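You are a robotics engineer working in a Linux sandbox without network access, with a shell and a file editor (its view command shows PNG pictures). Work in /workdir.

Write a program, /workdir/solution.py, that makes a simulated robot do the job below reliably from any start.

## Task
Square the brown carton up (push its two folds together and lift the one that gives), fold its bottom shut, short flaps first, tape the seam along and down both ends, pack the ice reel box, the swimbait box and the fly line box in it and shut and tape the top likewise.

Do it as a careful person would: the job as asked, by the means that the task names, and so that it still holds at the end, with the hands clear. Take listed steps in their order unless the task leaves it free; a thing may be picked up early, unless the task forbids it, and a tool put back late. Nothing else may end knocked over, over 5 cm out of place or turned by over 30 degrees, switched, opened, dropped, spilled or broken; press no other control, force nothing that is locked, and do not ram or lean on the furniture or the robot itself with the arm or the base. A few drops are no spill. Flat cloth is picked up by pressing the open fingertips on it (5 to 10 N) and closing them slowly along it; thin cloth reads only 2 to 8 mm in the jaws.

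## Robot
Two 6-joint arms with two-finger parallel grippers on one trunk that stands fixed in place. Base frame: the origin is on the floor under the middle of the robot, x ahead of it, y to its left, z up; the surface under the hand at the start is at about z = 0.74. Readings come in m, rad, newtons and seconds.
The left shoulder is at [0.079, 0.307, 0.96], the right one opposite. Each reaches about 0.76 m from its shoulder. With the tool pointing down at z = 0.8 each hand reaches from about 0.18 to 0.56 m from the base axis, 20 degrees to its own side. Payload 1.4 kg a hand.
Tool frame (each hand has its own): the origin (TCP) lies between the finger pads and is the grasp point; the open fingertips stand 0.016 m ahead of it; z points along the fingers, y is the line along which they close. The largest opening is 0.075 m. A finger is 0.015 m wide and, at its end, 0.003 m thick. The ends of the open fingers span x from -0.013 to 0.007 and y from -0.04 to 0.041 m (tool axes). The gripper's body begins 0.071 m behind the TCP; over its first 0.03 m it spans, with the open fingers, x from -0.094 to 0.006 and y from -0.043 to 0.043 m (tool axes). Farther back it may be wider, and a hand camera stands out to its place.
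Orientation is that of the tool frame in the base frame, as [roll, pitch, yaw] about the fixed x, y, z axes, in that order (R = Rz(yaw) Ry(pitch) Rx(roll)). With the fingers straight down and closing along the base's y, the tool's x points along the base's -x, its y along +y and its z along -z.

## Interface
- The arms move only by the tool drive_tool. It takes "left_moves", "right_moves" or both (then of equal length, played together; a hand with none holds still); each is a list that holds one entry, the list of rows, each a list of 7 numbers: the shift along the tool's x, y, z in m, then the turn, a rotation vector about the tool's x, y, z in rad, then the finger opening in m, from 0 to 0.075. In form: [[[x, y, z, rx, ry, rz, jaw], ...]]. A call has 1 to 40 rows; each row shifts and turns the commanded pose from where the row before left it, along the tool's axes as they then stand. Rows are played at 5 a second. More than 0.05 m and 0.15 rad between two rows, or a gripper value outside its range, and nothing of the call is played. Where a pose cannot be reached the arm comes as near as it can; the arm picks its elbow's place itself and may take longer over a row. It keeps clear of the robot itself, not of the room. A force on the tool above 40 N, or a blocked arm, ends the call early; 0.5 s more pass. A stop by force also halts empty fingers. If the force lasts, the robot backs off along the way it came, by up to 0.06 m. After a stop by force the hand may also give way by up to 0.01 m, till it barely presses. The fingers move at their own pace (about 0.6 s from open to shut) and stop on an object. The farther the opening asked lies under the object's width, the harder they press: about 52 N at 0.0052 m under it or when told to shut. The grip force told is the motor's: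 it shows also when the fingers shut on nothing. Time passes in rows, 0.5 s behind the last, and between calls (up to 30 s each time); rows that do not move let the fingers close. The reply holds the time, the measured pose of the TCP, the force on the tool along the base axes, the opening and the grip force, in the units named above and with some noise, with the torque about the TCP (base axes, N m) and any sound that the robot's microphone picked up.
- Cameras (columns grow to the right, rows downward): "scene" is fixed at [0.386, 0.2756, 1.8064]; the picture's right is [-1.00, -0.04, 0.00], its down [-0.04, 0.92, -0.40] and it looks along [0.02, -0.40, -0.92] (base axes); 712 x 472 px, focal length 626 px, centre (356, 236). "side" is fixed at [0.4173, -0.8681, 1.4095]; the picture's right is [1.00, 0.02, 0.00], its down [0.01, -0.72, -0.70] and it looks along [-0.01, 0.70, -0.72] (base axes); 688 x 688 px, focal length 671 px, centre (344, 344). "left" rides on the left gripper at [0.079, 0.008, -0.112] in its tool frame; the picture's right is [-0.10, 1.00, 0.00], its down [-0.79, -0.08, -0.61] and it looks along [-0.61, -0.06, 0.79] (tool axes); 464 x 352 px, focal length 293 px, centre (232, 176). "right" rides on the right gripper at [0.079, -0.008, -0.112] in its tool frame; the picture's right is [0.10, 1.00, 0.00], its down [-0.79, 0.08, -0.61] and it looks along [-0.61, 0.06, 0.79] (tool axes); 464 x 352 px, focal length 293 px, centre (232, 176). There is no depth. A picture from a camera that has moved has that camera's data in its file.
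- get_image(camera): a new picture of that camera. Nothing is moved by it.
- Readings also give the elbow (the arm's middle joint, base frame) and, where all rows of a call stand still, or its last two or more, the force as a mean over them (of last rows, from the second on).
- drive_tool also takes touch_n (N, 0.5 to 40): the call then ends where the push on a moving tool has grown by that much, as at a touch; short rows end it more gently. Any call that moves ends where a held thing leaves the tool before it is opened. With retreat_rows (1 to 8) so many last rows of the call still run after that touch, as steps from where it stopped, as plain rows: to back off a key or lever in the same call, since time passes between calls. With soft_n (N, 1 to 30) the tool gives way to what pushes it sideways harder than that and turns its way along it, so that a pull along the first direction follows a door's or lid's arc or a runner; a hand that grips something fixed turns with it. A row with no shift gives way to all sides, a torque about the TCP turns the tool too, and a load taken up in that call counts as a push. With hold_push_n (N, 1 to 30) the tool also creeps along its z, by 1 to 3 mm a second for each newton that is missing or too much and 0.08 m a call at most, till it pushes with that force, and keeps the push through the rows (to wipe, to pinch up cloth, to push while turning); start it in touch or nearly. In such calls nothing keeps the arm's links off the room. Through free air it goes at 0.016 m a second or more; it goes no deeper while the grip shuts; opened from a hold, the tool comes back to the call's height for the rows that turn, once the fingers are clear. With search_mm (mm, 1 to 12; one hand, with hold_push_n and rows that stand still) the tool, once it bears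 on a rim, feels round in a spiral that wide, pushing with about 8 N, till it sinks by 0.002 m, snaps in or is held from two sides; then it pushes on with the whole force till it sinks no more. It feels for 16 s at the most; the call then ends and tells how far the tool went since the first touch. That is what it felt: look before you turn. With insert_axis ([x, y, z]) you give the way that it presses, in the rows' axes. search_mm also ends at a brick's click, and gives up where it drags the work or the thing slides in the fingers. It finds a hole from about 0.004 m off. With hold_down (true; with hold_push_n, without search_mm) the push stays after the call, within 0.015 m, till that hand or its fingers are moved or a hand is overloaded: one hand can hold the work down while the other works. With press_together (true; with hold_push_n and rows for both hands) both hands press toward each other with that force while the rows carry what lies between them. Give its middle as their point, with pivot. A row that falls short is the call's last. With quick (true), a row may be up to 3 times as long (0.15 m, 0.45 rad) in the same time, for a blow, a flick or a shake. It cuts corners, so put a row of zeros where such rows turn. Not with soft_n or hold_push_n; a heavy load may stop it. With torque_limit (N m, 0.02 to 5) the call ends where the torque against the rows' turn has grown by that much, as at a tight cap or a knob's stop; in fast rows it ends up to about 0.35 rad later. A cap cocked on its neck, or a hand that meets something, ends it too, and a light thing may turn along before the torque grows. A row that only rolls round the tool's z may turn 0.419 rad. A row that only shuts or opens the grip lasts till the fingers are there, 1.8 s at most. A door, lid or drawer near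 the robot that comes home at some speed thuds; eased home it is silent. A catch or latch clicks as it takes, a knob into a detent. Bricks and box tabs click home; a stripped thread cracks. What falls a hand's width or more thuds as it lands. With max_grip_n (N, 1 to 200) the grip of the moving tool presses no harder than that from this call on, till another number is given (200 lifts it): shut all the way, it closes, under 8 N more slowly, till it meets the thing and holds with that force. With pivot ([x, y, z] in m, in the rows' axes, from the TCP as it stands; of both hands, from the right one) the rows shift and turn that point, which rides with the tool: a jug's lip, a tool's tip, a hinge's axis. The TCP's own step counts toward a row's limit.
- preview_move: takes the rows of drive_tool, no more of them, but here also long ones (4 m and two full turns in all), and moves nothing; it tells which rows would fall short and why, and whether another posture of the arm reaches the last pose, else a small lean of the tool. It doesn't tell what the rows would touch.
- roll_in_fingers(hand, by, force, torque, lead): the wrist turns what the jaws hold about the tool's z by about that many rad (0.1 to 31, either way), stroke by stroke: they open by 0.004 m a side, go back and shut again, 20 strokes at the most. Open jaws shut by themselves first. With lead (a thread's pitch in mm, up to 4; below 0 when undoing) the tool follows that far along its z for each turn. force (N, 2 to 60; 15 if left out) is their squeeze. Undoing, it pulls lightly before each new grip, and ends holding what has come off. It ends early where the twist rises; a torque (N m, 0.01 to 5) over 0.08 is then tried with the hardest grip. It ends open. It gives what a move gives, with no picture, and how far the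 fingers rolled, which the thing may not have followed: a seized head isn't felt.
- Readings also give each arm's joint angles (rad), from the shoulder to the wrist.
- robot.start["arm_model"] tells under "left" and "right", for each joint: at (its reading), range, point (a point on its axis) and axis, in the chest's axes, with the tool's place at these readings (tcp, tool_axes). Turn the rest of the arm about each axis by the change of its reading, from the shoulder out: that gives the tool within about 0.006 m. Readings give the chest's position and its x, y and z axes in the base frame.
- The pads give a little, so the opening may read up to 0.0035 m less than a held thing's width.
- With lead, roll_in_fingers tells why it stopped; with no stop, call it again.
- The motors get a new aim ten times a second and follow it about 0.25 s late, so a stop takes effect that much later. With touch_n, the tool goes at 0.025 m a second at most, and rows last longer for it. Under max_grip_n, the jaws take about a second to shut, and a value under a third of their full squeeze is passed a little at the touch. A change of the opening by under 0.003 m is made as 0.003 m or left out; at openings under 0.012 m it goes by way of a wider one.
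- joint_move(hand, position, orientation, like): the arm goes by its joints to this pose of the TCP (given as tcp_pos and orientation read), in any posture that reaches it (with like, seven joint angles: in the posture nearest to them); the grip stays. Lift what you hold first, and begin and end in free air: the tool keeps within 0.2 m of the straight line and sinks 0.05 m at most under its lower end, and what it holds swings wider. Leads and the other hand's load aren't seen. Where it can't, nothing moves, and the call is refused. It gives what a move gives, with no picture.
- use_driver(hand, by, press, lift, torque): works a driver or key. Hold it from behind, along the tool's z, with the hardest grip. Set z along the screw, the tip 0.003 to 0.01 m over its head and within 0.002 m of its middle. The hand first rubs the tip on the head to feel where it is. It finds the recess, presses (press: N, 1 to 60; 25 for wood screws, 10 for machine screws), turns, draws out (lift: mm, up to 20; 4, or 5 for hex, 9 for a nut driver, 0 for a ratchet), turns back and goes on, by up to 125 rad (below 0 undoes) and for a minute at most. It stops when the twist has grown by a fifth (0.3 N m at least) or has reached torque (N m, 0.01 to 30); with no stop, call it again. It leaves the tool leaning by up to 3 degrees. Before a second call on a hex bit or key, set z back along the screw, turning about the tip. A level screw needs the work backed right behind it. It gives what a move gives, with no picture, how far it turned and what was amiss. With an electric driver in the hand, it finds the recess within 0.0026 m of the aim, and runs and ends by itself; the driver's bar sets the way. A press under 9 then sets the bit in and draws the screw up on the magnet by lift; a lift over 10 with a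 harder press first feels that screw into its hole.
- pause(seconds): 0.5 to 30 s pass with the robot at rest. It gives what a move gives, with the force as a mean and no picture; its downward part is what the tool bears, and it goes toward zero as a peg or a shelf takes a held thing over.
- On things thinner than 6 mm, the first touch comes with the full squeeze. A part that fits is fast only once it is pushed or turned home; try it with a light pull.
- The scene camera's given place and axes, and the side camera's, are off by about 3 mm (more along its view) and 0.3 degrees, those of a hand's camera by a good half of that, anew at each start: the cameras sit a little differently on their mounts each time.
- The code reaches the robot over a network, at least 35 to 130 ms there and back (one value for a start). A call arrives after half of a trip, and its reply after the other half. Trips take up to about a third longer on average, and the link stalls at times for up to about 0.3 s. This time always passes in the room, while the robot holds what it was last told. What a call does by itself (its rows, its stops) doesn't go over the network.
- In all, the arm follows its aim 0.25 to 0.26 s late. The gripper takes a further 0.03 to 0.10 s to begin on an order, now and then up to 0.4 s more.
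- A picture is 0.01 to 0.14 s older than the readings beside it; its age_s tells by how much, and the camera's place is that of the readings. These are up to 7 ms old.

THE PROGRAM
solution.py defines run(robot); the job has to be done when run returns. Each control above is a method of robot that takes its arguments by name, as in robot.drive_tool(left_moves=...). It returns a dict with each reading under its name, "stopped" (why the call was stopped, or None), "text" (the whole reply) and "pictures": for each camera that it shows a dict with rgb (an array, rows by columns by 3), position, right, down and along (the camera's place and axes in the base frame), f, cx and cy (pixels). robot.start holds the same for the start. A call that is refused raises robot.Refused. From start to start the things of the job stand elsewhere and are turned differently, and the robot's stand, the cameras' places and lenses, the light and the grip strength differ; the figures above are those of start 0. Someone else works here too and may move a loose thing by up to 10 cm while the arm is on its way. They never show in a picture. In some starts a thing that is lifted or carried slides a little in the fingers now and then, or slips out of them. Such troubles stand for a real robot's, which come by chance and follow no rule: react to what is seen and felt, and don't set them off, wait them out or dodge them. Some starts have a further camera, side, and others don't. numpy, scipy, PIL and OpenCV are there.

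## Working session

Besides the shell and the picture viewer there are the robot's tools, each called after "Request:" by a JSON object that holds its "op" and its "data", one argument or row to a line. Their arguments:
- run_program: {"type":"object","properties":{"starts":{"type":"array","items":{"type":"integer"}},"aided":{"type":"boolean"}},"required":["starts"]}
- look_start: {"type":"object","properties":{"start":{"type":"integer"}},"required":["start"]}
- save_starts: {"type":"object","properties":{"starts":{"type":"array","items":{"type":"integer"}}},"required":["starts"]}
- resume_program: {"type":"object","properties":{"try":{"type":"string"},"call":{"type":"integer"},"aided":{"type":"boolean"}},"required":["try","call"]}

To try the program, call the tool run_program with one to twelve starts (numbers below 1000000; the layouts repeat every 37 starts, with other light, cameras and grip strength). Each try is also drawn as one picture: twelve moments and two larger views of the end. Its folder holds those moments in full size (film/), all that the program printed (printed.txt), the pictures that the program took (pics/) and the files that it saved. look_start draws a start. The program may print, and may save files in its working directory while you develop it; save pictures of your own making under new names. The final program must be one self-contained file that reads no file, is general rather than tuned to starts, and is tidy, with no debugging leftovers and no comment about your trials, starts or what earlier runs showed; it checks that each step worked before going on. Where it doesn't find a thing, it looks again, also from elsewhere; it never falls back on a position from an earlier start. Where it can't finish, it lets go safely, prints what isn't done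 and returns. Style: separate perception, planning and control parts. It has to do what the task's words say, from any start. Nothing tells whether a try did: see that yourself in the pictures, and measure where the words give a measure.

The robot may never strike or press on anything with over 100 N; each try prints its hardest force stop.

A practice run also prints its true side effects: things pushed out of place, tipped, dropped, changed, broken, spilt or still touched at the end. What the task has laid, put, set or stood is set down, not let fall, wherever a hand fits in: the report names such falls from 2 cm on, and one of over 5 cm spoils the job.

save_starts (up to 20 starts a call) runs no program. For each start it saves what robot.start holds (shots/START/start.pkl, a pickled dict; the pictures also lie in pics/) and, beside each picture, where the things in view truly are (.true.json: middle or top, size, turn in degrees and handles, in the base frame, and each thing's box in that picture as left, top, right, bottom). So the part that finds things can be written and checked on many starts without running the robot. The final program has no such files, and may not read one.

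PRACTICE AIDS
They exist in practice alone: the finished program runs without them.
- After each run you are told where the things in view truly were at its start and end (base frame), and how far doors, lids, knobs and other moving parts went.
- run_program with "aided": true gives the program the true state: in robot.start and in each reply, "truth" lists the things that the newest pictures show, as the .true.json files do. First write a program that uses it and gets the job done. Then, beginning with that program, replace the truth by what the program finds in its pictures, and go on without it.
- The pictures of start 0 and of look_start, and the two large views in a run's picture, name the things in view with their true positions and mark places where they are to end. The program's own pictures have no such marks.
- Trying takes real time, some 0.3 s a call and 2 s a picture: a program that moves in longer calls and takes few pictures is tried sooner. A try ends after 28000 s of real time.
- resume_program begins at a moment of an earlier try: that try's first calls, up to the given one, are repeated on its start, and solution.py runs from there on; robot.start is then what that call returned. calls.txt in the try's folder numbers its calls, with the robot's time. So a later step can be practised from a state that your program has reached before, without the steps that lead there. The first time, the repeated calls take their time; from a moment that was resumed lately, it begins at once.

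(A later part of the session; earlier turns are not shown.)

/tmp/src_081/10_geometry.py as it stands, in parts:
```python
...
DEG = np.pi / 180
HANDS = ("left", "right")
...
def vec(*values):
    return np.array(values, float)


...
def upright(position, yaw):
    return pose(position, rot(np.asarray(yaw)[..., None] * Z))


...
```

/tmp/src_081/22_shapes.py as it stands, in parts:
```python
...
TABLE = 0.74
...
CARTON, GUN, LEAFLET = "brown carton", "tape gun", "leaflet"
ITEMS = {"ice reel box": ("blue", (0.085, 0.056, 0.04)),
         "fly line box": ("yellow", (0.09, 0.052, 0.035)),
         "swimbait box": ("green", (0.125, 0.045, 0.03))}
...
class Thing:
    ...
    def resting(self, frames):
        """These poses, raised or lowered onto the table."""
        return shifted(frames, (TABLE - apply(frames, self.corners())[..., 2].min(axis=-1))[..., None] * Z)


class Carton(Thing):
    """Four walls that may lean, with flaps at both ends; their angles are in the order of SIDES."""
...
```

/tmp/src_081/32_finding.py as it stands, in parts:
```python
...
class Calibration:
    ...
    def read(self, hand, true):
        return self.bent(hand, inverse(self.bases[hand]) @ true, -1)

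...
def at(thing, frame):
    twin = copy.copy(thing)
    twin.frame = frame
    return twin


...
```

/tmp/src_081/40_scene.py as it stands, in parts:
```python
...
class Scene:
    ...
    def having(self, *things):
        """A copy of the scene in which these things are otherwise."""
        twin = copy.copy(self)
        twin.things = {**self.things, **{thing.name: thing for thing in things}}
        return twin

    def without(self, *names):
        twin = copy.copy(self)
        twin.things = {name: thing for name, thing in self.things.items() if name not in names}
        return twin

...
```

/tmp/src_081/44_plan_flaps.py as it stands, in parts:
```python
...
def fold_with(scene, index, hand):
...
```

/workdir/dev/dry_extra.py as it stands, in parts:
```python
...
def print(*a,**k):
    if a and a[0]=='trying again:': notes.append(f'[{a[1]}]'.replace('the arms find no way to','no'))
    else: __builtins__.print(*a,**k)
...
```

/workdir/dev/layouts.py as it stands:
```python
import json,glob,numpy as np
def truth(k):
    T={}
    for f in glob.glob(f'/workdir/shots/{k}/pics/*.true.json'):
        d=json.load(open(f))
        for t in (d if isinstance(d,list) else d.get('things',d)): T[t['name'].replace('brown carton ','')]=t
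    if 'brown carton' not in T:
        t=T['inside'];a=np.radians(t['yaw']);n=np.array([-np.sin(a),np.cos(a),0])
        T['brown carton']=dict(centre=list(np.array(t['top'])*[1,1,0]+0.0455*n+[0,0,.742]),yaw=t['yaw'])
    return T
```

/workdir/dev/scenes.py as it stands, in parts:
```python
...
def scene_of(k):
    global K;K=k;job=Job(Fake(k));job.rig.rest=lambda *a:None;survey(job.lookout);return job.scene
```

```bash
cd /workdir && cat dev/wrap.py && cat dev/scenes.py && cat dev/dryrun.py && tail -50 runs/081_start20/log.txt | cut -c1-220
```

```text
# ======================= development wrapper (not part of the program) =======================
import pickle, sys, types, glob, time, traceback, os, builtins
np.set_printoptions(precision=3, suppress=True, linewidth=220)
class Dev:
    truth = {}; fresh = (); calls = 0; clock = 0; log = None; job = None; nview = 0
def dlog(*a):
    print(f'[{Dev.calls} {Dev.clock:.0f}s]', *a, file=Dev.log, flush=True)
class Spy:
    def __init__(s, robot):
        s.robot = robot; s.start = robot.start; s.Refused = robot.Refused; s.note(robot.start)
        if NO_SIDE and 'side' in s.start.get('pictures', {}):
            s.start = dict(s.start); s.start['pictures'] = {k: v for k, v in s.start['pictures'].items() if k != 'side'}
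    def note(s, r):
        Dev.clock = r.get('clock', Dev.clock)
        for t in r.get('truth') or []:
            n = t['name'].replace('red ', ''); o = Dev.truth.get(n)
            if o and (n in ITEMS or n == GUN) and n not in [v[0] for v in (Dev.job.rig.held.values() if Dev.job else ())] and (np.linalg.norm(np.subtract(t['centre'], o['centre'])) > .004 or abs(t['yaw'] - o['yaw']) > 3):
                dlog('   MOVED', n, o['centre'], o['yaw'], '->', t['centre'], t['yaw'], t['tilt'])
        for t in r.get('truth') or []: Dev.truth[t['name'].replace('brown carton ', '').replace('red ', '')] = t
        Dev.fresh = [t['name'].replace('brown carton ', '').replace('red ', '') for t in r.get('truth') or []]
    def __getattr__(s, name):
        def call(**kw):
            r = getattr(s.robot, name)(**kw); Dev.calls += 1; s.note(r)
            if name != 'get_image':
                ex = [l for l in r['text'].split('\n') if l and not l.startswith(('left_', 'right_', 'clock', 'chest', 'left joints', 'right joints', 'stops so far'))]
                if ex: dlog('   !', ex)
            return r
        return call
def state():
    T = Dev.truth
    if 'brown carton' not in T: return ''
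    g = lambda n: (f"{T[n]['now']:.0f}" + ('' if n in Dev.fresh else '?')) if n in T else '-'
    c = T['brown carton']
    return f"w{g('right wall')} b " + ' '.join(g(n + ' bottom flap') for n in ('left', 'right', 'front', 'back')) + ' t ' + ' '.join(g(n + ' top flap') for n in ('left', 'right', 'front', 'back')) + f" @{c['centre'][0]:.3f},{c['centre'][1]:.3f},{c['centre'][2]:.3f} y{c['yaw']:.0f} t{c['tilt']:.0f}"
def xyy(f): return f"({f[0,3]:.3f},{f[1,3]:.3f},{f[2,3]:.3f},{heading(f[:3,0])/DEG:.0f})"
def error(thing):
    T = Dev.truth
    if thing.name not in T: return 'no truth'
    t = T[thing.name]; stale = '' if thing.name in Dev.fresh else '(stale)'
    if thing.name == CARTON:
        mine = [thing.blocks()[k].frame[:3, 3] for k in (6, 9)]
        e = min((m - t['centre'] for m in mine), key=np.linalg.norm)
        ax = np.array(T['front bottom flap']['axis']) if 'front bottom flap' in T else swung(X, Y, t['yaw'] * DEG)
        return f"err{(1000*e).round(1)} {wrap(heading(thing.frame[:3,0])-heading(ax),np.pi)/DEG:+.1f}d lean{thing.lean/DEG:.1f} up{(thing.upper/DEG).round()} {stale} {state()}"
    return f"err{(1000*(thing.frame[:3,3]-t['centre'])).round(1)} {wrap(heading(thing.frame[:3,0])-t['yaw']*DEG,2*np.pi if thing.name==GUN else np.pi)/DEG:+.1f}d tilt{t['tilt']} {stale}"
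def caller(skip=('follow', 'play', 'f', 'travel', 'look', 'rest', 'make_way')):
    f = sys._getframe(2); names = []
    while f and f.f_code.co_name in skip: names.append(f.f_code.co_name); f = f.f_back
    return f'{f.f_code.co_name}:{f.f_lineno}' + ('>travel' if 'travel' in names else '')
def patch(cls, name, after):
    old = getattr(cls, name)
    def f(s, *a, **k):
        r = old(s, *a, **k); after(s, r, *a, **k); return r
    setattr(cls, name, f)
def true_blocks():
    out = {}
    for n, t in Dev.truth.items():
        if 'pivot' in t:
            c, a = np.array(t['centre']), unit(np.array(t['axis'], float)); o = c - t['pivot']; o = unit(o - a * (o @ a))
            short = n.split()[0] in ('left', 'right')
            size = (FLAP, (0.143 if short else 0.213), BOARD) if 'flap' in n else ((0.15, 0.0934, BOARD) if short else (0.22, 0.101, BOARD))
            out[''.join(w[0] for w in n.split()) + ('' if n in Dev.fresh else '?')] = Block(pose(c, np.column_stack([o, a, cross(o, a)])), size)
        elif n in ITEMS and t['tilt'] < 10: out[n[:3]] = Block(upright(vec(*t['centre']), t['yaw'] * DEG), ITEMS[n][1])
        elif n == GUN and t['tilt'] < 10:
            for k, b in enumerate(moved(upright(vec(*t['centre']), t['yaw'] * DEG), tape_gun().solids)): out[f'gun{min(k,2)}' + "'" * (k - 2)] = b
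    out['table'] = TABLE_BLOCK
    return out
def contacts(rig, h, near=.003):
    balls = rig.balls(h); o = ''
    for n, b in true_blocks().items():
        if h in rig.held and n[:3] in rig.held[h][0]: continue
        d = b.distance(balls[:, :3]) - balls[:, 3]
        for g, sl in (('f', FINGERS), ('P', PALM), ('L', LINKS), ('H', slice(59, None))):
            if len(d[sl]) and d[sl].min() < near: k = d[sl].argmin(); o += f" {g}{k % 15 if g == 'f' else k}:{n}{1000*d[sl].min():+.0f}"
    return o
def after_follow(s, r, paths, *a, **k):
    o = caller()
    for h in paths:
        d = inverse(s.sent[h]) @ read_pose(s.reading, h)
        o += f" | {h[0]}{s.at(h)[:3,3]} e{(1000*(read_pose(s.reading,h)[:3,3]-s.sent[h][:3,3])).round()} {np.linalg.norm(rotvec_of(d))/DEG:.1f}d F{s.force(h).round()} g{1000*s.gap(h):.0f}{contacts(s, h)}"
        if h in s.held and s.held[h][0] in Dev.fresh:
            n, g = s.held[h]; f = s.at(h) @ inverse(g); o += f" held{(1000 * (np.array(Dev.truth[n]['centre']) - f[:3, 3]) @ s.at(h)[:3, :3]).round()}"
    dlog(o + (roller_note(s) if 'right' in paths else ''), '' if 'travel' in o else state())
patch(Rig, 'follow', after_follow)
_follow = Rig.follow
def f(s, paths, *a, **k):
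    who = caller().split(':')[0]; n = len(next(iter(paths.values())))
    if who not in SPLIT.split(',') or n < 4 or 'travel' in caller(): return _follow(s, paths, *a, **k)
    for i in range(0, n, 2):
        r = _follow(s, {h: p[i:i + 2] for h, p in paths.items()}, *a, **k)
        if KEEP_VIEWS:
            c = 'side' if 'side' in s.calibration.cameras else 'scene'
            cv2.imwrite(f'snap_{Dev.calls:04d}.png', np.asarray(s.robot.get_image(camera=c)['pictures'][c]['rgb'], np.uint8)[..., ::-1])
    return r
Rig.follow = f
patch(Rig, 'set_fingers', lambda s, r, h, *a, **k: dlog('fingers', h, f"{1000*s.gap(h):.1f}mm {s.reading[h+'_gripper_force']}N"))
patch(Rig, 'pause', lambda s, r, *a: dlog('pause', a, state()))
patch(Lookout, 'locate', lambda s, r, name, views, *a: dlog('LOC', name, xyy(r.frame), [v.camera[:2] for v in views], error(r)))
patch(Lookout, 'search', lambda s, r, thing, *a: dlog('FOUND', r.name, xyy(r.frame), error(r)))
patch(Lookout, 'inspect_flaps', lambda s, r, *a: dlog('FLAPS', xyy(s.scene.carton.frame), error(s.scene.carton)))
patch(Calibration, 'fit', lambda s, r, *a: dlog('CAL', r.hits, r.shown, [(s.offsets[h] / DEG).round(1) for h in HANDS], error(r.thing)))
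_view_init = View.__init__
def view_init(s, camera, picture, calibration, arms):
    _view_init(s, camera, picture, calibration, arms)
    s.recipe = (int(np.asarray(picture['rgb'], np.int64).sum()), {k: v for k, v in picture.items() if k != 'rgb'}, [np.float32(a) for a in arms])
View.__init__ = view_init
def keep(kind, *what):
    with open('fits.pkl', 'ab') as h: Dump(h).dump((Dev.calls, kind, dict(Dev.truth), *what))
_refined = refined
def after_load(s, g, hand, *a, **k):
    n = s.rig.held[hand][0]; t = Dev.truth.get(n); f = s.scene.things[n].frame; o = ''
    if t:
        o = f"err{(1000*(f[:3,3]-t['centre']) @ f[:3,:3]).round(1)}"
        if n == GUN: o += f" handle{(1000*(apply(f,HANDLE)-t['handles'][0]) @ f[:3,:3]).round(1)}"
    dlog('LOAD', n, g[:3, 3].round(4), g[:3, 2].round(3), o, '' if n in Dev.fresh else '(stale)')
patch(Lookout, 'inspect_load', after_load)
def refined(views, thing, *a):
    fit = _refined(views, thing, *a)
    if sys._getframe(1).f_code.co_name in ('glance', '<genexpr>', 'inspect_flaps', 'inspect_load') and sys._getframe(2).f_code.co_name != 'find':
        dlog('   fit', thing.name, fit.hits, fit.shown, f'{fit.share:.2f}'); keep('refined', views, thing, a, fit.thing)
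    return fit
_find = find
def find(views, thing, *a):
    fit = _find(views, thing, *a); dlog('   find', thing.name, fit.hits, fit.shown, f'{fit.share:.2f}', len(views)); keep('find', views, thing, a, fit.thing); return fit
class Dump(pickle.Pickler):
    def persistent_id(s, o):
        if isinstance(o, Spy): return 'robot'
        if isinstance(o, View): return ('view', o.camera, o.frame, *o.recipe)
        if isinstance(o, (type, types.FunctionType)) and globals().get(o.__name__) is o: return o.__name__
    def reducer_override(s, o):
        if globals().get(type(o).__name__) is type(o) and hasattr(o, '__dict__') and type(o).__module__ == Dev.__module__: return (object.__new__, (type(o),), o.__dict__)
        return NotImplemented
def dump(o, f):
    with open(f, 'wb') as h: Dump(h).dump(o)
    np.savetxt(f[:-3] + 'key', state_key(o[0].rig.reading))
def state_key(r): return vec(r['clock'] / 1000, *r['left_tcp_pos'], *r['right_tcp_pos'], *r['left_joint angles'], *r['right_joint angles'])
def undump(f, robot=None):
    class U(pickle.Unpickler):
        def persistent_load(s, p): return robot if p == 'robot' else globals()[p]
    return U(open(f, 'rb')).load()
def run(robot):
    Dev.log = open('log.txt', 'w'); spy = Spy(robot); first = 0; t0 = time.time()
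    if robot.start['clock'] > 0:
        f = os.environ.get('STATE') or RESUME
        if not f.endswith('pkl'):
            f = min(glob.glob('/workdir/runs/*/state_*.key'), key=lambda p: np.abs(np.loadtxt(p) - state_key(robot.start)).sum())[:-3] + 'pkl'
            print('state', f[14:], np.abs(np.loadtxt(f[:-3] + 'key') - state_key(robot.start)).sum().round(3))
        job, first, Dev.calls, Dev.truth = undump(f, spy); job.rig.reading = robot.start if 'left_tcp_pos' in robot.start else job.rig.reading
        Dev.fresh = (); job.rig.calibration.take(job.rig.calibration.values)
    else: job = Job(spy)
    Dev.job = job
    for k, (name, step) in enumerate(job.steps()):
        if k < first: continue
        if k >= STOP_BEFORE: break
        job.rig.pause(0.5); dump((job, k, Dev.calls, Dev.truth), f'state_{k}.pkl'); dlog('=====', k, name, f'real={time.time()-t0:.0f}')
        try: job.do(step)
        except Exception:
            tb = traceback.extract_tb(sys.exc_info()[2]); print('FAILED', k, name, repr(sys.exc_info()[1]), '<'.join(f'{f.name}:{f.lineno}' for f in tb[::-1][:6])); return
    job.rig.pause(0.5); dump((job, k + (k < STOP_BEFORE), Dev.calls, Dev.truth), f'state_{k + (k < STOP_BEFORE)}.pkl')
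    print(f'end call {Dev.calls} t={Dev.clock:.0f} real={time.time()-t0:.0f}', state())
_print = builtins.print
def print(*a, **k):
    _print(*a, **k)
    if 'file' not in k and Dev.log: _print('PRINT', *a, file=Dev.log, flush=True)
def revive(robot, f):
    """For experiments at any call: the job of an earlier state, with the hands where they are now."""
    Dev.log = open('log.txt', 'w'); spy = Spy(robot)
    job, _, _, truth = undump('/workdir/runs/' + f, spy); Dev.truth = {**truth, **Dev.truth}; Dev.job = job; rig = job.rig; rig.calibration.take(rig.calibration.values)
    rig.reading = robot.start if 'left_tcp_pos' in robot.start else spy.pause(seconds=.5)
    rig.sent = {h: read_pose(rig.reading, h) for h in HANDS}
    rig.openings = {h: 0 if rig.reading[h + '_gripper_force'] > 2 else min(rig.gap(h), OPEN) for h in HANDS}
    return job
_tape_contrasts = tape_contrasts if 'tape_contrasts' in globals() else None
def tape_contrasts(*a):
    r = _tape_contrasts(*a); dlog('TAPE', r.round(2)); return r
def roller_note(rig):
    if rig.held.get('right', [0])[0] != GUN or GUN not in Dev.truth or 'handles' not in Dev.truth[GUN]: return ''
    F = inverse(rig.scene.carton.frame); g = F @ rig.at('right') @ inverse(rig.held['right'][1]); t = Dev.truth[GUN]
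    c, h = (apply(F, vec(*p)) for p in (t['centre'], t['handles'][0]))
    a = np.arctan2((c - h)[2], (c - h)[0]) - np.arctan2(.017, .091); r = c + ROLLER[0] * swung(X, Z, a) + ROLLER[1] * swung(Z, -X, a)
    return f" roller{(1000*apply(g, ROLLER)).round()} true{(1000*r).round()}" if abs(r[1]) < .03 and abs(r[0]) < .2 else ''
"""library: scene_of(K) = the true scene of a layout, with the program's source loaded"""
import sys;_a=sys.argv;sys.argv=['x']
_s=open('/workdir/dev/dryrun.py').read();exec(_s[:_s.index("exec(open('/workdir/dev/dry_extra")]);sys.argv=_a
def scene_of(k):
    global K;K=k;job=Job(Fake(k));job.rig.rest=lambda *a:None;survey(job.lookout);return job.scene
"""dryrun.py K.. : plan the whole job with perfect perception and a perfect robot"""
import sys,glob,time,pickle,traceback,io,os
sys.path[:0]=['/workdir/dev']
from fake import Fake
from layouts import truth
src=''.join(open(f).read() for f in sorted(glob.glob('/workdir/src/*.py')));open('/tmp/dry_src_'+str(os.getpid())+'.py','w').write(src)
exec(compile(src,'/tmp/dry_src_'+str(os.getpid())+'.py','exec'))
np.set_printoptions(precision=3,suppress=True,linewidth=200)
LEAF=pickle.load(open('/workdir/dev/leaf.pkl','rb'));LAY=pickle.load(open('/workdir/dev/lay.pkl','rb')) if os.path.exists('/workdir/dev/lay.pkl') else {}
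TAB=pickle.load(open("/workdir/dev/table.pkl","rb"))
def xyy(f): return f"({f[0,3]:.3f},{f[1,3]:.3f},{heading(f[:3,0])/DEG:.0f})"
def survey(self):
    s=self.scene;T=truth(K);x,y,a=LEAF[K];s.put(at(leaflet(),upright(vec(x,y,TABLE),a)));c=T['brown carton']
    near,gun=LAY.get(K,(.25,(.44,-.5)))
    s.table=TAB[K];ys=np.arange(0,.8,.005);left=ys[s.inland(np.column_stack([ys*0+.45,ys]))>0].max()
    s.table=np.array([[-1,0,near],[0,1,-left],[1,0,-1.],[0,-1,-.8]])
    s.put(Carton(frame=lying(upright(vec(*c['centre'][:2],TABLE),c['yaw']*DEG),FLAT)))
    for n in ITEMS: s.put(at(item(n),upright(vec(*T[n]['centre']),T[n]['yaw']*DEG)))
    s.put(at(tape_gun(),upright(vec(*gun,.769),10*DEG)));self.rig.rest(*HANDS)
Lookout.survey=survey;Lookout.locate=lambda s,name,views,*a:s.scene.things[name];Lookout.glance=lambda *a:True;Lookout.inspect_flaps=lambda s,h,f=(),a=0:s.scene.put(s.scene.carton.folded(f,a));Rig.view=lambda *a:None
Rig.gap=lambda s,h: s.fake_gap[h] if s.openings[h]==0 and h in s.fake_gap else s.openings[h]
Rig.fake_gap={}
exec(open('/workdir/dev/dry_extra.py').read())
for K in map(int,sys.argv[1:]) if len(sys.argv)>1 else range(37):
    robot=Fake(K);job=Job(robot);o=f'{K:2}';t=time.time();notes=[]
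    for i,(name,step) in enumerate(job.steps()):
        try: job.do(step)
        except Exception as e:
            o+=f' FAIL {name}: {e}'
            if not isinstance(e,Mishap):traceback.print_exc()
            break
    print(o,*notes,f"| {robot.r['clock']:.0f}s {robot.n} calls, cpu {time.time()-t:.0f}s",flush=True)
[299 533s]    find tape gun 33 55 0.60 2
[299 533s] LOC tape gun (0.415,-0.396,0.769,10) ['sc', 'si'] err[1.5 1.  0. ] -0.3d tilt0 (stale)
[299 533s]    fit ice reel box 42 49 0.86
[299 533s] LOC ice reel box (0.358,0.323,0.760,58) ['sc', 'si'] err[-2.1  1.8  0. ] +0.0d tilt0 
[299 533s]    fit fly line box 50 54 0.93
[299 533s] LOC fly line box (0.542,0.210,0.757,125) ['sc', 'si'] err[-0.9  2.1  0.5] +0.4d tilt0 
[299 533s]    fit swimbait box 57 75 0.76
[299 533s] LOC swimbait box (0.440,0.430,0.755,136) ['sc', 'si'] err[-1.5  2.6  0. ] -0.3d tilt0 
[300 539s] pinch_carry:2703>travel | r[ 0.269 -0.44   0.959] e[ 3.  2. -1.] 0.8d F[ 0.  1. -1.] g0 
[301 544s] approach:2571>travel | l[ 0.327 -0.177  1.022] e[-1.  0.  1.] 0.7d F[ 0. -2.  0.] g30 
[304 544s]    fit brown carton 274 359 0.76
[304 544s] LOC brown carton (0.411,-0.161,0.867,-53) ['sc', 'si', 'le'] err[-1.4  2.6  1. ] +0.1d lean-2.3 up[90. 92. 50.  1.]  w87 b 90 88 50 0 t 0? 0 1 1 @0.475,-0.120,0.866 y127 t90
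[305 547s] clasp:2693 | l[ 0.337 -0.193  0.967] e[-3.  0.  3.] 0.8d F[-0.  0.  1.] g30 w87 b 90 88 50 0 t 0 0 1 1 @0.475,-0.120,0.866 y127 t90
[306 549s] fingers left 2.8mm 51.0N
[307 551s] pinch_carry:2706 | l[ 0.402 -0.202  0.967] e[-2.  0.  2.] 0.8d F[-2.  2. -1.] g2 f1:bbf-4 w88 b 90 88 50 0 t 0 0 1 1 @0.526,-0.113,0.866 y134 t89
[308 552s] pinch_carry:2707 | l[ 0.402 -0.202  0.967] e[-2. -0.  3.] 0.8d F[-1. -0.  1.] g2 f1:bbf-3 w88 b 90 88 50 1 t 0 0 1 1 @0.526,-0.114,0.866 y134 t89
[309 553s] fingers left 29.7mm 0.0N
[310 554s] pinch_carry:2710 | l[ 0.389 -0.186  1.017] e[-2.  1. -3.] 0.7d F[-0.  1. -1.] g30 w88 b 90 88 50 1 t 0? 0 1 1 @0.525,-0.115,0.866 y134 t90
[312 554s]    fit brown carton 170 211 0.81
[313 558s] inspect:2417>travel | r[ 0.324 -0.305  0.884] e[ 1. -0. -1.] 0.5d F[ 1. -2.  0.] g0 
[316 558s]    fit brown carton 290 342 0.85
[316 558s] LOC brown carton (0.468,-0.163,0.867,-45) ['ri', 'sc', 'si'] err[-0.7  4.4  1. ] +0.4d lean-2.1 up[90. 92. 48.  1.]  w88 b 90 88 50 1 t 0 0 1? 1 @0.525,-0.115,0.866 y134 t90
PRINT trying again: the arms find no way to fold a flap
[317 560s] withdraw:2301 | l[ 0.387 -0.184  1.016] e[-1.  2. -3.] 0.3d F[ 1. -2.  1.] g30 | r[ 0.325 -0.304  0.884] e[ 1.  1. -0.] 0.2d F[-2.  0. -0.] g0 w88 b 90 88 50 1 t 0 0 1? 1 @0.525,-0.115,0.866 y134 t90
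[318 562s] withdraw:2309 | l[ 0.361 -0.156  1.097] e[-0.  0. -0.] 0.7d F[ 0.  0. -1.] g30 w88 b 90 88 50 1 t 0 0 1? 1 @0.525,-0.115,0.866 y134 t90
[319 567s] clear_hands:2552>travel | l[0.147 0.531 0.954] e[-4. -1. -6.] 0.6d F[0. 1. 0.] g30 
[320 568s] clear_hands:2552>travel | l[0.15  0.534 0.96 ] e[-0.  1. -0.] 0.3d F[ 0. -1. -1.] g30 
[321 571s] clear_hands:2552>travel | r[ 0.269 -0.441  0.959] e[ 3.  0. -1.] 0.5d F[-1.  1. -2.] g0 
[323 571s]    fit brown carton 185 229 0.81
[323 571s] LOC brown carton (0.468,-0.165,0.867,-45) ['sc', 'si'] err[-0.6  2.2  1. ] +0.5d lean-2.2 up[90. 92. 47.  2.]  w88 b 90 88 50 1 t 0 0 1? 1 @0.525,-0.115,0.866 y134 t90
[326 571s]    fit brown carton 216 252 0.86
[326 571s]    fit brown carton 216 252 0.86
[327 576s] inspect_flaps:2441>travel | r[ 0.479 -0.291  1.13 ] e[4. 0. 1.] 0.3d F[-2. -1. -1.] g0 
[328 577s] inspect_flaps:2441>travel | r[ 0.474 -0.291  1.127] e[-1.  0. -2.] 0.3d F[0. 1. 1.] g0 
[330 582s] inspect_flaps:2441>travel | l[0.484 0.032 1.008] e[-4.  3.  5.] 0.7d F[-2. -0.  1.] g30 
[331 583s] inspect_flaps:2441>travel | l[0.488 0.029 1.002] e[ 0. -0. -1.] 0.2d F[-2.  0. -0.] g30 
[334 583s]    fit brown carton 347 484 0.72
[334 583s]    fit brown carton 347 484 0.72
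[334 583s] LOC brown carton (0.466,-0.165,0.867,-45) ['ri', 'le', 'sc', 'si'] err[-2.5  2.4  1. ] +0.5d lean-1.7 up[90. 92. 49. -1.]  w88 b 90 88 50 1 t 0? 0 1 1 @0.525,-0.115,0.866 y134 t90
[334 583s] FLAPS (0.466,-0.165,0.867,-45) err[-2.5  2.4  1. ] +0.5d lean-1.7 up[90. 92. 50. -1.]  w88 b 90 88 50 1 t 0? 0 1 1 @0.525,-0.115,0.866 y134 t90
[334 583s]    fit tape gun 37 66 0.56
[334 583s]    find tape gun 37 66 0.56 2
[334 583s] LOC tape gun (0.414,-0.396,0.769,10) ['sc', 'si'] err[0.8 0.7 0. ] -0.4d tilt0 (stale)
[334 583s]    fit ice reel box 43 49 0.88
[334 583s] LOC ice reel box (0.358,0.323,0.760,58) ['sc', 'si'] err[-2.2  1.9  0. ] -0.1d tilt0 
[334 583s]    fit fly line box 50 54 0.93
[334 583s] LOC fly line box (0.542,0.210,0.757,125) ['sc', 'si'] err[-0.9  2.1  0.5] +0.4d tilt0 
[334 583s]    fit swimbait box 61 75 0.81
[334 583s] LOC swimbait box (0.440,0.430,0.755,136) ['sc', 'si'] err[-1.6  2.6  0. ] -0.3d tilt0 
PRINT FAILED 6 folding the bottom's long flaps Stuck('too many attempts have failed') achieve:2535<shut_longs:2769<do:2539<run:3124
```

```bash
cd /workdir && cat /tmp/dry_all.txt | cut -c1-250 | head -40; cat dev/dry_extra.py; cat src/22_shapes.py
```

```text
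 0 Ts Tf S sq pr f35 f29 f22 f11 tape G G S r24 r23 pl Ti Pl16 Pl17 Pl12 Pl18 Pl20 Pl20 pl f39 f31 f22 f12 tape G G | 777s 279 calls, cpu 90s
 1 Ts Tf Ti S sq pr f35 f29 f22 f11 tape G G S r24 r23 pl Pl11 Pl18 Pl12 Pl20 Pl19 Pl19 pl f39 f31 f22 f12 tape G G | 777s 280 calls, cpu 96s
 2 Ti Tf Ts S sq pr f35 f33 f22 f11 tape G G S r24 r23 pl Pl13 Pl20 Pl14 Pl21 Pl20 Pl20 pl f41 f37 f22 f12 tape G | 770s 272 calls, cpu 63s
 3 Ti S sq pr f35 f29 f22 f11 tape G G S r23 r24 pl Pl13 Pl20 Tf Pl10 Pl17 Pl19 Pl19 pl f39 f29 f22 f12 tape G G | 768s 271 calls, cpu 57s
 4 Ts Tf Ti S sq pr f35 f33 f22 f11 tape G G S r24 r23 pl Pl13 Pl20 Pl14 Pl21 Pl20 Pl20 pl f39 f31 f22 f12 tape G | 779s 271 calls, cpu 60s
 5 S sq pr f35 f33 f22 f7 tape G G S r24 r23 pl Pl13 Pl20 Pl14 Pl21 Pl21 Pl20 pl f39 f29 f22 f12 tape G G | 745s 258 calls, cpu 61s
 6 Ti S sq pr f35 f29 f22 f11 tape G G S r23 r24 pl Pl13 Pl20 Tf Pl10 Pl17 Pl19 Pl19 pl f39 f29 f22 f12 tape G G | 758s 273 calls, cpu 63s
 7 Ti Ts Tf S sq pr f35 f34 f22 f9 tape G S r24 r23 pr Pl16 Pl19 Pl17 Pl18 Pl21 Pl22 pr f41 f38 f22 f12 tape G | 754s 263 calls, cpu 74s
 8 Ts Ti S sq pr f35 f29 f22 f11 tape G G S r23 r24 pl Pl13 Pl20 Tf Pl10 Pl17 Pl19 Pl19 pl f39 f31 f22 f12 tape G G | 772s 280 calls, cpu 76s
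 9 Ti Ts Tf S sq pr f35 f29 f22 f11 tape G G S r24 r23 pl Pl15 Pl15 Pl14 Pl21 Pl21 Pl21 pl f39 f31 f22 f12 tape G | 773s 271 calls, cpu 71s
10 Ts Ti Tf S sq pr f35 f29 f22 f11 tape G G S r24 r23 pl Pl15 Pl15 Pl14 Pl21 Pl21 Pl21 pl f39 f31 f22 f12 tape G G | 788s 280 calls, cpu 60s
11 S sq pr f35 f29 f22 f11 tape G G S r24 r23 pl Pl16 Pl17 Tf Pl15 Pl16 Pl23 Pl22 pl f39 f29 f22 f12 tape G G | 761s 264 calls, cpu 63s
Traceback (most recent call last):
  File "/workdir/dev/dryrun.py", line 27, in <module>
    try: job.do(step)
         ~~~~~~^^^^^^
  File "/tmp/dry_src_5460.py", line 2539, in do
    step()
    ~~~~^^
  File "/tmp/dry_src_5460.py", line 2921, in pack
    self.achieve(lambda: name in self.packed, lambda: self.put_in(name), attempts=6)
    ~~~~~~~~~~~~^^^^^^^^^^^^^^^^^^^^^^^^^^^^^^^^^^^^^^^^^^^^^^^^^^^^^^^^^^^^^^^^^^^^
  File "/tmp/dry_src_5460.py", line 2535, in achieve
    raise Stuck("too many attempts have failed")
Stuck: too many attempts have failed
12 FAIL packing the fly line box: too many attempts have failed Ts Ti S sq pr f35 f29 f22 f11 tape G G S r23 r24 pl Pl13 Pl20 Tf pull [no reach the fly line box] Tf pull [no reach the fly line box] pl Tf pull pl [there is no place from which to pack 
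13 Ts Ti S sq pr f38 f40 f22 f11 tape G G S r24 r23 pl Pl13 Pl19 Pl14 Pl22 Pl21 Pl21 pl f41 f40 f22 f12 tape G | 733s 265 calls, cpu 74s
14 Ts Tf S sq pr f35 f29 f22 f11 tape G G S r24 r23 pl Pl11 Pl18 Pl12 Pl20 Pl19 Pl19 pl f39 f29 f22 f12 tape G G | 764s 272 calls, cpu 62s
15 Ti S sq pr f35 f29 f22 f11 tape G G S r24 r23 pl Pl16 Pl17 Pl14 Pl22 Pl21 Pl22 pl f39 f29 f22 f12 tape G G | 765s 264 calls, cpu 59s
16 Ti Ts S sq pr f35 f29 f22 f11 tape G G S r23 r24 pl Pl13 Pl20 Pl10 Pl17 Pl19 Pl19 pl f39 f31 f22 f12 tape G G | 762s 271 calls, cpu 56s
17 Ts Ti Tf S sq pr f35 f29 f22 f11 tape G G S r24 r23 pl Pl13 Pl19 Pl14 Pl22 Pl21 Pl21 pl f39 f31 f22 f12 tape G | 768s 272 calls, cpu 58s
18 Ti S sq pr f35 f29 f22 f11 tape G G S r24 r23 pl Pl15 Pl15 Tf Pl14 Pl21 Pl21 Pl21 pl f39 f29 f22 f12 tape G G | 768s 271 calls, cpu 59s
19 Ts S sq pr f35 f29 f22 f11 tape G G S r23 r24 pl Ti Pl12 Pl18 Tf Pl9 Pl17 Pl16 Pl16 pl f39 f31 f22 f12 tape G G | 790s 282 calls, cpu 59s
20 Ts S sq pr f35 f29 f22 f6 tape G G S r24 r23 pl Pl16 Pl17 Pl15 Pl16 Pl21 Pl22 pl f39 f29 f22 f12 tape G G | 767s 263 calls, cpu 54s
21 Ti Ts Tf S sq pr f35 f29 f22 f11 tape G G S r24 r23 pl Pl13 Pl21 Pl13 Pl20 Pl21 Pl21 pl f39 f31 f22 f12 tape G G | 775s 280 calls, cpu 56s
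22 Ti Ts S sq pr f35 f29 f22 f11 tape G G S r24 r23 pl Pl13 Pl20 Pl14 Pl21 Pl21 Pl20 pl f39 f29 f22 f12 tape G G | 780s 275 calls, cpu 58s
23 Ti Tf S sq pr f35 f29 f22 f11 tape G G S r24 r23 pl Pl13 Pl21 Pl13 Pl20 Pl19 Pl20 pl f39 f29 f22 f12 tape G G | 768s 272 calls, cpu 60s
24 Ti Tf S sq pr f35 f29 f22 f11 tape G G S r24 r23 pl Pl16 Pl17 Pl12 Pl18 Pl20 Pl20 pl f39 f29 f22 f12 tape G G | 765s 272 calls, cpu 57s
25 Ts Ti S sq pr f35 f29 f22 f11 tape G G S r24 r23 pl Pl13 Pl19 Pl13 Pl21 Pl20 Pl21 pl f39 f29 f22 f12 tape G G | 778s 272 calls, cpu 56s
26 Ti Tf Ts sq pr f35 f29 f22 f11 tape G S r24 r23 pl Pl13 Pl21 Pl15 Pl16 Pr22 Pr20 pl f39 f31 f22 f12 tape G | 766s 262 calls, cpu 54s
def wrapped(cls,name,before=None,after=None):
    old=getattr(cls,name) if cls else globals()[name]
    def f(*a,**k):
        if before:before(*a,**k)
        r=old(*a,**k)
        if after:after(r,*a,**k)
        return r
    setattr(cls,name,f) if cls else globals().__setitem__(name,f)
def top(*names): return sys._getframe(3).f_code.co_name in names
def inspect_flaps(s,h,f=(),a=0):
    if a is not None: s.scene.put(s.scene.carton.folded(f,a))
    frame = s.scene.carton.rightward().frame
    points = apply(frame, np.column_stack(grid((-0.11, 0, 0.11), (-0.07, 0.07), [LID])))
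    for eye in (h,OTHER[h]):
        if eye not in s.rig.held: s.look(eye, points, facing=unit(Z - 0.7 * SIDE[eye] * frame[:3, 0]), distance=0.27)
Lookout.inspect_flaps=inspect_flaps
Lookout.read_flaps=lambda s,v,f,*a:SHUT
Lookout.sees_inside=lambda *a:True
Lookout.inspect_load=lambda s,h,**k:s.rig.held[h][1]
Lookout.inspect_tape=lambda s:True
Lookout.views=lambda s,*a:[]
class Heard(list):
    def clear(s): s[:]=['rip']
wrapped(Rig,'__init__',None,lambda r,s,*a:setattr(s,'heard',Heard()))
wrapped(Job,'take',lambda s,name,hand,grip:Rig.fake_gap.update({hand:width_in(s.scene.things[name],grip)-.002}))
wrapped(Rig,'release',None,lambda r,s,hand:None)
wrapped(Rig,'set_fingers',None,lambda r,s,hand,o,*a,**k:o>0.01 and Rig.fake_gap.pop(hand,0))
wrapped(Job,'transfer',lambda s,name,goals:notes.append('T'+name[0]))
wrapped(Job,'clasp',lambda s,c,*a:Rig.fake_gap.update({c.hand:.003}),lambda r,s,c,*a:Rig.fake_gap.pop(c.hand,0))
wrapped(None,'plan_fold',None,lambda r,*a:notes.append(f"f{100*r.strokes[0].worth:.0f}"))
wrapped(Job,'pull',lambda s,name:notes.append('pull'))
wrapped(Job,'slide',lambda s,g:notes.append('S'))
wrapped(Job,'square',lambda s:notes.append('sq'))
wrapped(Job,'pinch_carry',lambda s,h,*a:notes.append('p'+h[0]))
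def print(*a,**k):
    if a and a[0]=='trying again:': notes.append(f'[{a[1]}]'.replace('the arms find no way to','no'))
    else: __builtins__.print(*a,**k)
wrapped(Job,'take_gun',lambda s,grip:(Rig.fake_gap.update({'right':.022}),notes.append('G')))
wrapped(None,'plan_packing',None,lambda r,*a:top("put_in") and notes.append(f"P{r[1][0]}{100*r[0]:.0f}"))
wrapped(None,'plan_squeeze',None,lambda r,*a:notes.append(f'r{100*r[0]:.0f}'))
wrapped(Job,'tape',lambda s:notes.append('tape'))
# ----------------------------------------------------------------------------------------------
# Shapes of the things. A carton's frame lies amid its walls, x along the seam, z toward the end at work
# ----------------------------------------------------------------------------------------------

TABLE = 0.74
BOARD, FLAP = 0.0035, 0.0764
INSIDE, OUTSIDE = vec(0.22, 0.15), vec(0.227, 0.157, 0.101)
SIDES = (X, -X, Y, -Y)
SHORTS, LONGS = (0, 1), (2, 3)
SHUT = np.pi / 2
LID = 0.0524
FLAT = 2 * DEG
CARTON, GUN, LEAFLET = "brown carton", "tape gun", "leaflet"
ITEMS = {"ice reel box": ("blue", (0.085, 0.056, 0.04)),
         "fly line box": ("yellow", (0.09, 0.052, 0.035)),
         "swimbait box": ("green", (0.125, 0.045, 0.03))}
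HANDLE, ROLL, ROLLER = vec(-0.091, -0.017, 0), vec(0.036, 0.0085, 0), vec(0.1415, -0.0505, 0)
ROLLER_RADIUS, GUN_WEIGHT, GUN_WEIGHT_POINT = 0.012, 4.0, vec(0.02, 0, 0)
GUN_ON_EDGE = [rot(-SHUT * X) @ rot(-21 * DEG * Z), rot(SHUT * X) @ rot(7 * DEG * Z)]
CORNERS = np.column_stack(grid(*[[-1, 1]] * 3))


class Block:
    """A box."""

    def __init__(self, frame, size):
        self.frame, self.half = frame, np.asarray(size, float) / 2

    def corners(self):
        return apply(self.frame, CORNERS * self.half)

    def local(self, points):
        return (points - self.frame[:3, 3]) @ self.frame[:3, :3]

    def distance(self, points):
        beyond = np.abs(self.local(points)) - self.half
        outside = np.maximum(beyond, 0)
        return np.sqrt(dot(outside, outside)) + np.minimum(beyond.max(axis=-1), 0)

    def hides(self, eye, points):
        """Whether the box lies between the eye and each point."""
        start, way = self.local(eye), self.local(points) - self.local(eye) + 1e-12
        first, second = (-self.half - start) / way, (self.half - start) / way
        enters, leaves = np.minimum(first, second).max(axis=-1), np.maximum(first, second).min(axis=-1)
        return (enters < leaves) & (enters < 1) & (leaves > 0)

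    def balls(self, pitch=0.04):
        """Balls that fill the box."""
        radius = min(self.half.min(), pitch / 2)
        ticks = [np.linspace(radius - h, h - radius, int(np.ceil(2 * (h - radius) / pitch)) + 1) for h in self.half]
        points = np.column_stack(grid(*ticks))
        return np.column_stack([apply(self.frame, points), np.full(len(points), radius)])

    def rim(self, inset, pitch):
        """Points a little within the box's edges."""
        half = np.maximum(self.half - inset, 0)
        points = np.column_stack(grid(*[np.linspace(-h, h, int(np.ceil(2 * h / pitch)) + 1) for h in half]))
        return apply(self.frame, points[np.isclose(np.abs(points), half).sum(axis=1) >= 2])


def moved(frame, blocks, grown=0.0):
    return [Block(frame @ block.frame, 2 * (block.half + grown)) for block in blocks]


def disc(middle, radius, height, strips=6):
    size = 2 * radius * np.cos(np.pi / 2 / strips), 2 * radius * np.sin(np.pi / 2 / strips), height
    return [Block(upright(middle, np.pi * k / strips), size) for k in range(strips)]


def crease(side):
    """The middle of the upper crease of the wall that faces this way."""
    return side * (np.append(INSIDE, 0) + BOARD) / 2 + Z * (0.0467 if side[0] else 0.0506)


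def span(side):
    return INSIDE[1] if side[0] else INSIDE[0]


def wall(side):
    return Block(pose(crease(side) * (1, 1, 0), np.column_stack([Z, cross(side, Z), side])),
                 (2 * crease(side)[2], span(side), BOARD))


def flap(side, angle, end=1):
    """A flap of the upper (1) or lower (-1) end; its x runs out from the crease and its z faces outward."""
    out, face = swung(end * Z, -side, angle), swung(side, end * Z, angle)
    return Block(pose(crease(side) * (1, 1, end) + out * FLAP / 2, np.column_stack([out, cross(face, out), face])),
                 (FLAP, span(side) - 2 * BOARD, BOARD))


def lying(place, opened):
    """The frame of a carton that lies on a long wall at this place, whose x runs to the fold that lifts."""
    height = BOARD + INSIDE[1] / 2 * np.sin(opened)
    return place @ pose(height * Z + INSIDE[1] / 2 * np.cos(opened) * X, np.column_stack([X, Z, -Y]))


class Thing:
    """Something on the table: coloured parts to know it by, screens that may hide these, solid blocks, and a pose."""

    screens = ()

    def __init__(self, name, parts, solids, screens=()):
        self.name, self.parts, self.solids, self.screens = name, parts, solids, screens
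        self.frame = None

    def blocks(self, grown=0.0):
        return [] if self.frame is None else moved(self.frame, self.solids, grown)

    def corners(self):
        return np.vstack([block.corners() for block in self.solids])

    def load(self, grip):
        """The thing as balls in the frame of the tool that holds it so."""
        return np.vstack([block.balls(0.03) for block in moved(inverse(grip), self.solids)])

    def resting(self, frames):
        """These poses, raised or lowered onto the table."""
        return shifted(frames, (TABLE - apply(frames, self.corners())[..., 2].min(axis=-1))[..., None] * Z)


class Carton(Thing):
    """Four walls that may lean, with flaps at both ends; their angles are in the order of SIDES."""

    def __init__(self, lean=FLAT - SHUT, upper=(0, 0, 0, 0), lower=(0, 0, 0, 0), frame=None):
        self.lean, self.upper, self.lower = lean, vec(*upper), vec(*lower)
        hinge = -INSIDE[1] / 2 * Y
        skew = INSIDE[1] * (swung(Y, -X, lean) - Y)
        self.seats = [shifted(turned(pose(), lean * Z, hinge + side * INSIDE[0] / 2), -skew / 2) if side[0]
                      else pose(skew * side[1] / 2) for side in SIDES]
        solids = [moved(seat, [wall(side), flap(side, high), flap(side, low, -1)])
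                  for seat, side, high, low in zip(self.seats, SIDES, upper, lower)]
        super().__init__(CARTON, {"card": sum(solids, [])}, sum(solids, []))
        self.frame = frame

    def changed(self, **changes):
        return Carton(**{"lean": self.lean, "upper": self.upper, "lower": self.lower, "frame": self.frame, **changes})

    def folded(self, flaps, angle):
        return self.changed(upper=np.where(np.isin(range(4), flaps), angle, self.upper))

    def seat(self, index):
        """The frame in which one wall and its flaps lie as they would in a square carton."""
        return self.frame @ self.seats[index]

    def without_flap(self, index):
        return [block for k, block in enumerate(self.blocks()) if k != 3 * index + 1]

    def hull(self):
        low, high = self.corners().min(axis=0), self.corners().max(axis=0)
        return Block(self.frame @ pose((low + high) / 2), high - low)

    def place(self):
        """Where the lower wall of a lying carton is."""
        return self.frame @ inverse(lying(pose(), self.lean + SHUT))

    def is_flat(self):
        return self.lean < 2 * FLAT - SHUT

    def stands(self):
        return self.frame[2, 2] > 0.7

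    def half_turned(self):
        """The same carton, described with its x and y reversed."""
        order = [1, 0, 3, 2]
        return Carton(self.lean, self.upper[order], self.lower[order], self.frame @ pose(axes=rot(np.pi * Z)))

    def rightward(self):
        """The same carton, described with its x toward the robot's right."""
        return self.half_turned() if self.frame[1, 0] > 0 else self

    def like(self, frame):
        """The same carton, described so that it rests as at this pose and is turned least from it."""
        return min(self, self.half_turned(), key=lambda twin: gap(twin.frame, frame)[1] - 4 * twin.frame[2, :3] @ frame[2, :3])

    def other_end(self):
        """The same carton, described with the other end as the one at work."""
        order = [0, 1, 3, 2]
        return Carton(-self.lean, self.lower[order], self.upper[order], self.frame @ pose(axes=rot(np.pi * X)))


def item(name):
    colour, size = ITEMS[name]
    return Thing(name, {colour: [Block(pose(), size)]}, [Block(pose(), size)])


def tape_gun():
    """Its x runs from the handle to the nose; it lies on its steel plate, with z up."""
    handle = Block(pose(HANDLE), (0.125, 0.022, 0.032))
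    nose = Block(pose((0.1215, -0.035, 0)), (0.064, 0.055, 0.058))
    return Thing(GUN, {"red": [handle] + disc(ROLL + 0.0225 * Z, 0.0375, 0.003)},
                 [handle, nose] + disc(ROLL, 0.054, 0.058, strips=3), disc(ROLL - 0.004 * Z, 0.052, 0.044, strips=3))


def leaflet():
    """A board that leans back from its lower edge, with a stand behind it."""
    up = swung(Z, X, 24 * DEG)
    board = Block(pose(0.1475 * up, np.column_stack([up, Y, cross(up, Y)])), (0.295, 0.42, 0.002))
    return Thing(LEAFLET, {"paper": [board]}, [board, Block(pose((0.145, 0, 0.1)), (0.11, 0.42, 0.2))])
```

```bash
cd /workdir && cat > /tmp/f1.py <<'EOF'
exec(open('/workdir/dev/scenes.py').read())
import time
sc=scene_of(20).without(*ITEMS)
def w(x,y,yaw,idx,up,hand,s=sc):
    c=Carton(0,upper=vec(*up)*DEG); c=at(c,c.resting(upright(vec(x,y,TABLE),yaw*DEG)))
    try: return round(100*fold_with(s.having(c),idx,hand).strokes[0].worth)
    except Mishap: return 0
t=time.time()
for name,s in (('gun',sc),('nogun',sc.without(GUN))):
  print(name)
  for x,y,yaw in ((.425,-.19,-45),(.425,-.16,-45),(.466,-.165,-45),(.425,-.16,-60),(.44,-.12,-45),(.44,-.12,-60),(.44,-.12,-30),(.46,-.08,-45),(.46,-.08,-20),(.425,-.19,-30),(.425,-.19,-15)):
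    print(x,y,yaw,[w(x,y,yaw,3,(90,90,49,0),h,s) for h in HANDS],[w(x,y,yaw,3,(90,90,0,0),h,s) for h in HANDS],[w(x,y,yaw,2,(90,90,0,49),h,s) for h in HANDS],round(time.time()-t),flush=True)
EOF
python3 /tmp/f1.py
```

```text
gun
0.425 -0.19 -45 [0, 11] [0, 12] [0, 8] 1
0.425 -0.16 -45 [0, 7] [0, 12] [4, 10] 2
0.466 -0.165 -45 [0, 5] [0, 12] [0, 13] 3
0.425 -0.16 -60 [0, 0] [0, 7] [0, 11] 3
0.44 -0.12 -45 [0, 6] [0, 9] [10, 13] 5
0.44 -0.12 -60 [0, 0] [0, 0] [4, 8] 5
0.44 -0.12 -30 [0, 9] [0, 20] [5, 0] 7
0.46 -0.08 -45 [0, 0] [0, 7] [11, 13] 8
0.46 -0.08 -20 [0, 9] [0, 22] [10, 0] 9
0.425 -0.19 -30 [0, 14] [0, 22] [0, 0] 10
0.425 -0.19 -15 [0, 14] [0, 22] [0, 0] 11
nogun
0.425 -0.19 -45 [0, 11] [0, 12] [0, 8] 12
0.425 -0.16 -45 [0, 7] [0, 12] [4, 10] 13
0.466 -0.165 -45 [0, 5] [0, 12] [0, 13] 13
0.425 -0.16 -60 [0, 0] [0, 7] [0, 11] 14
0.44 -0.12 -45 [0, 6] [0, 9] [10, 13] 15
0.44 -0.12 -60 [0, 0] [0, 0] [4, 8] 15
0.44 -0.12 -30 [0, 9] [0, 20] [5, 0] 16
0.46 -0.08 -45 [0, 0] [0, 7] [11, 13] 17
0.46 -0.08 -20 [0, 9] [0, 22] [10, 0] 18
0.425 -0.19 -30 [0, 14] [0, 22] [0, 0] 19
0.425 -0.19 -15 [0, 14] [0, 22] [0, 0] 20
```

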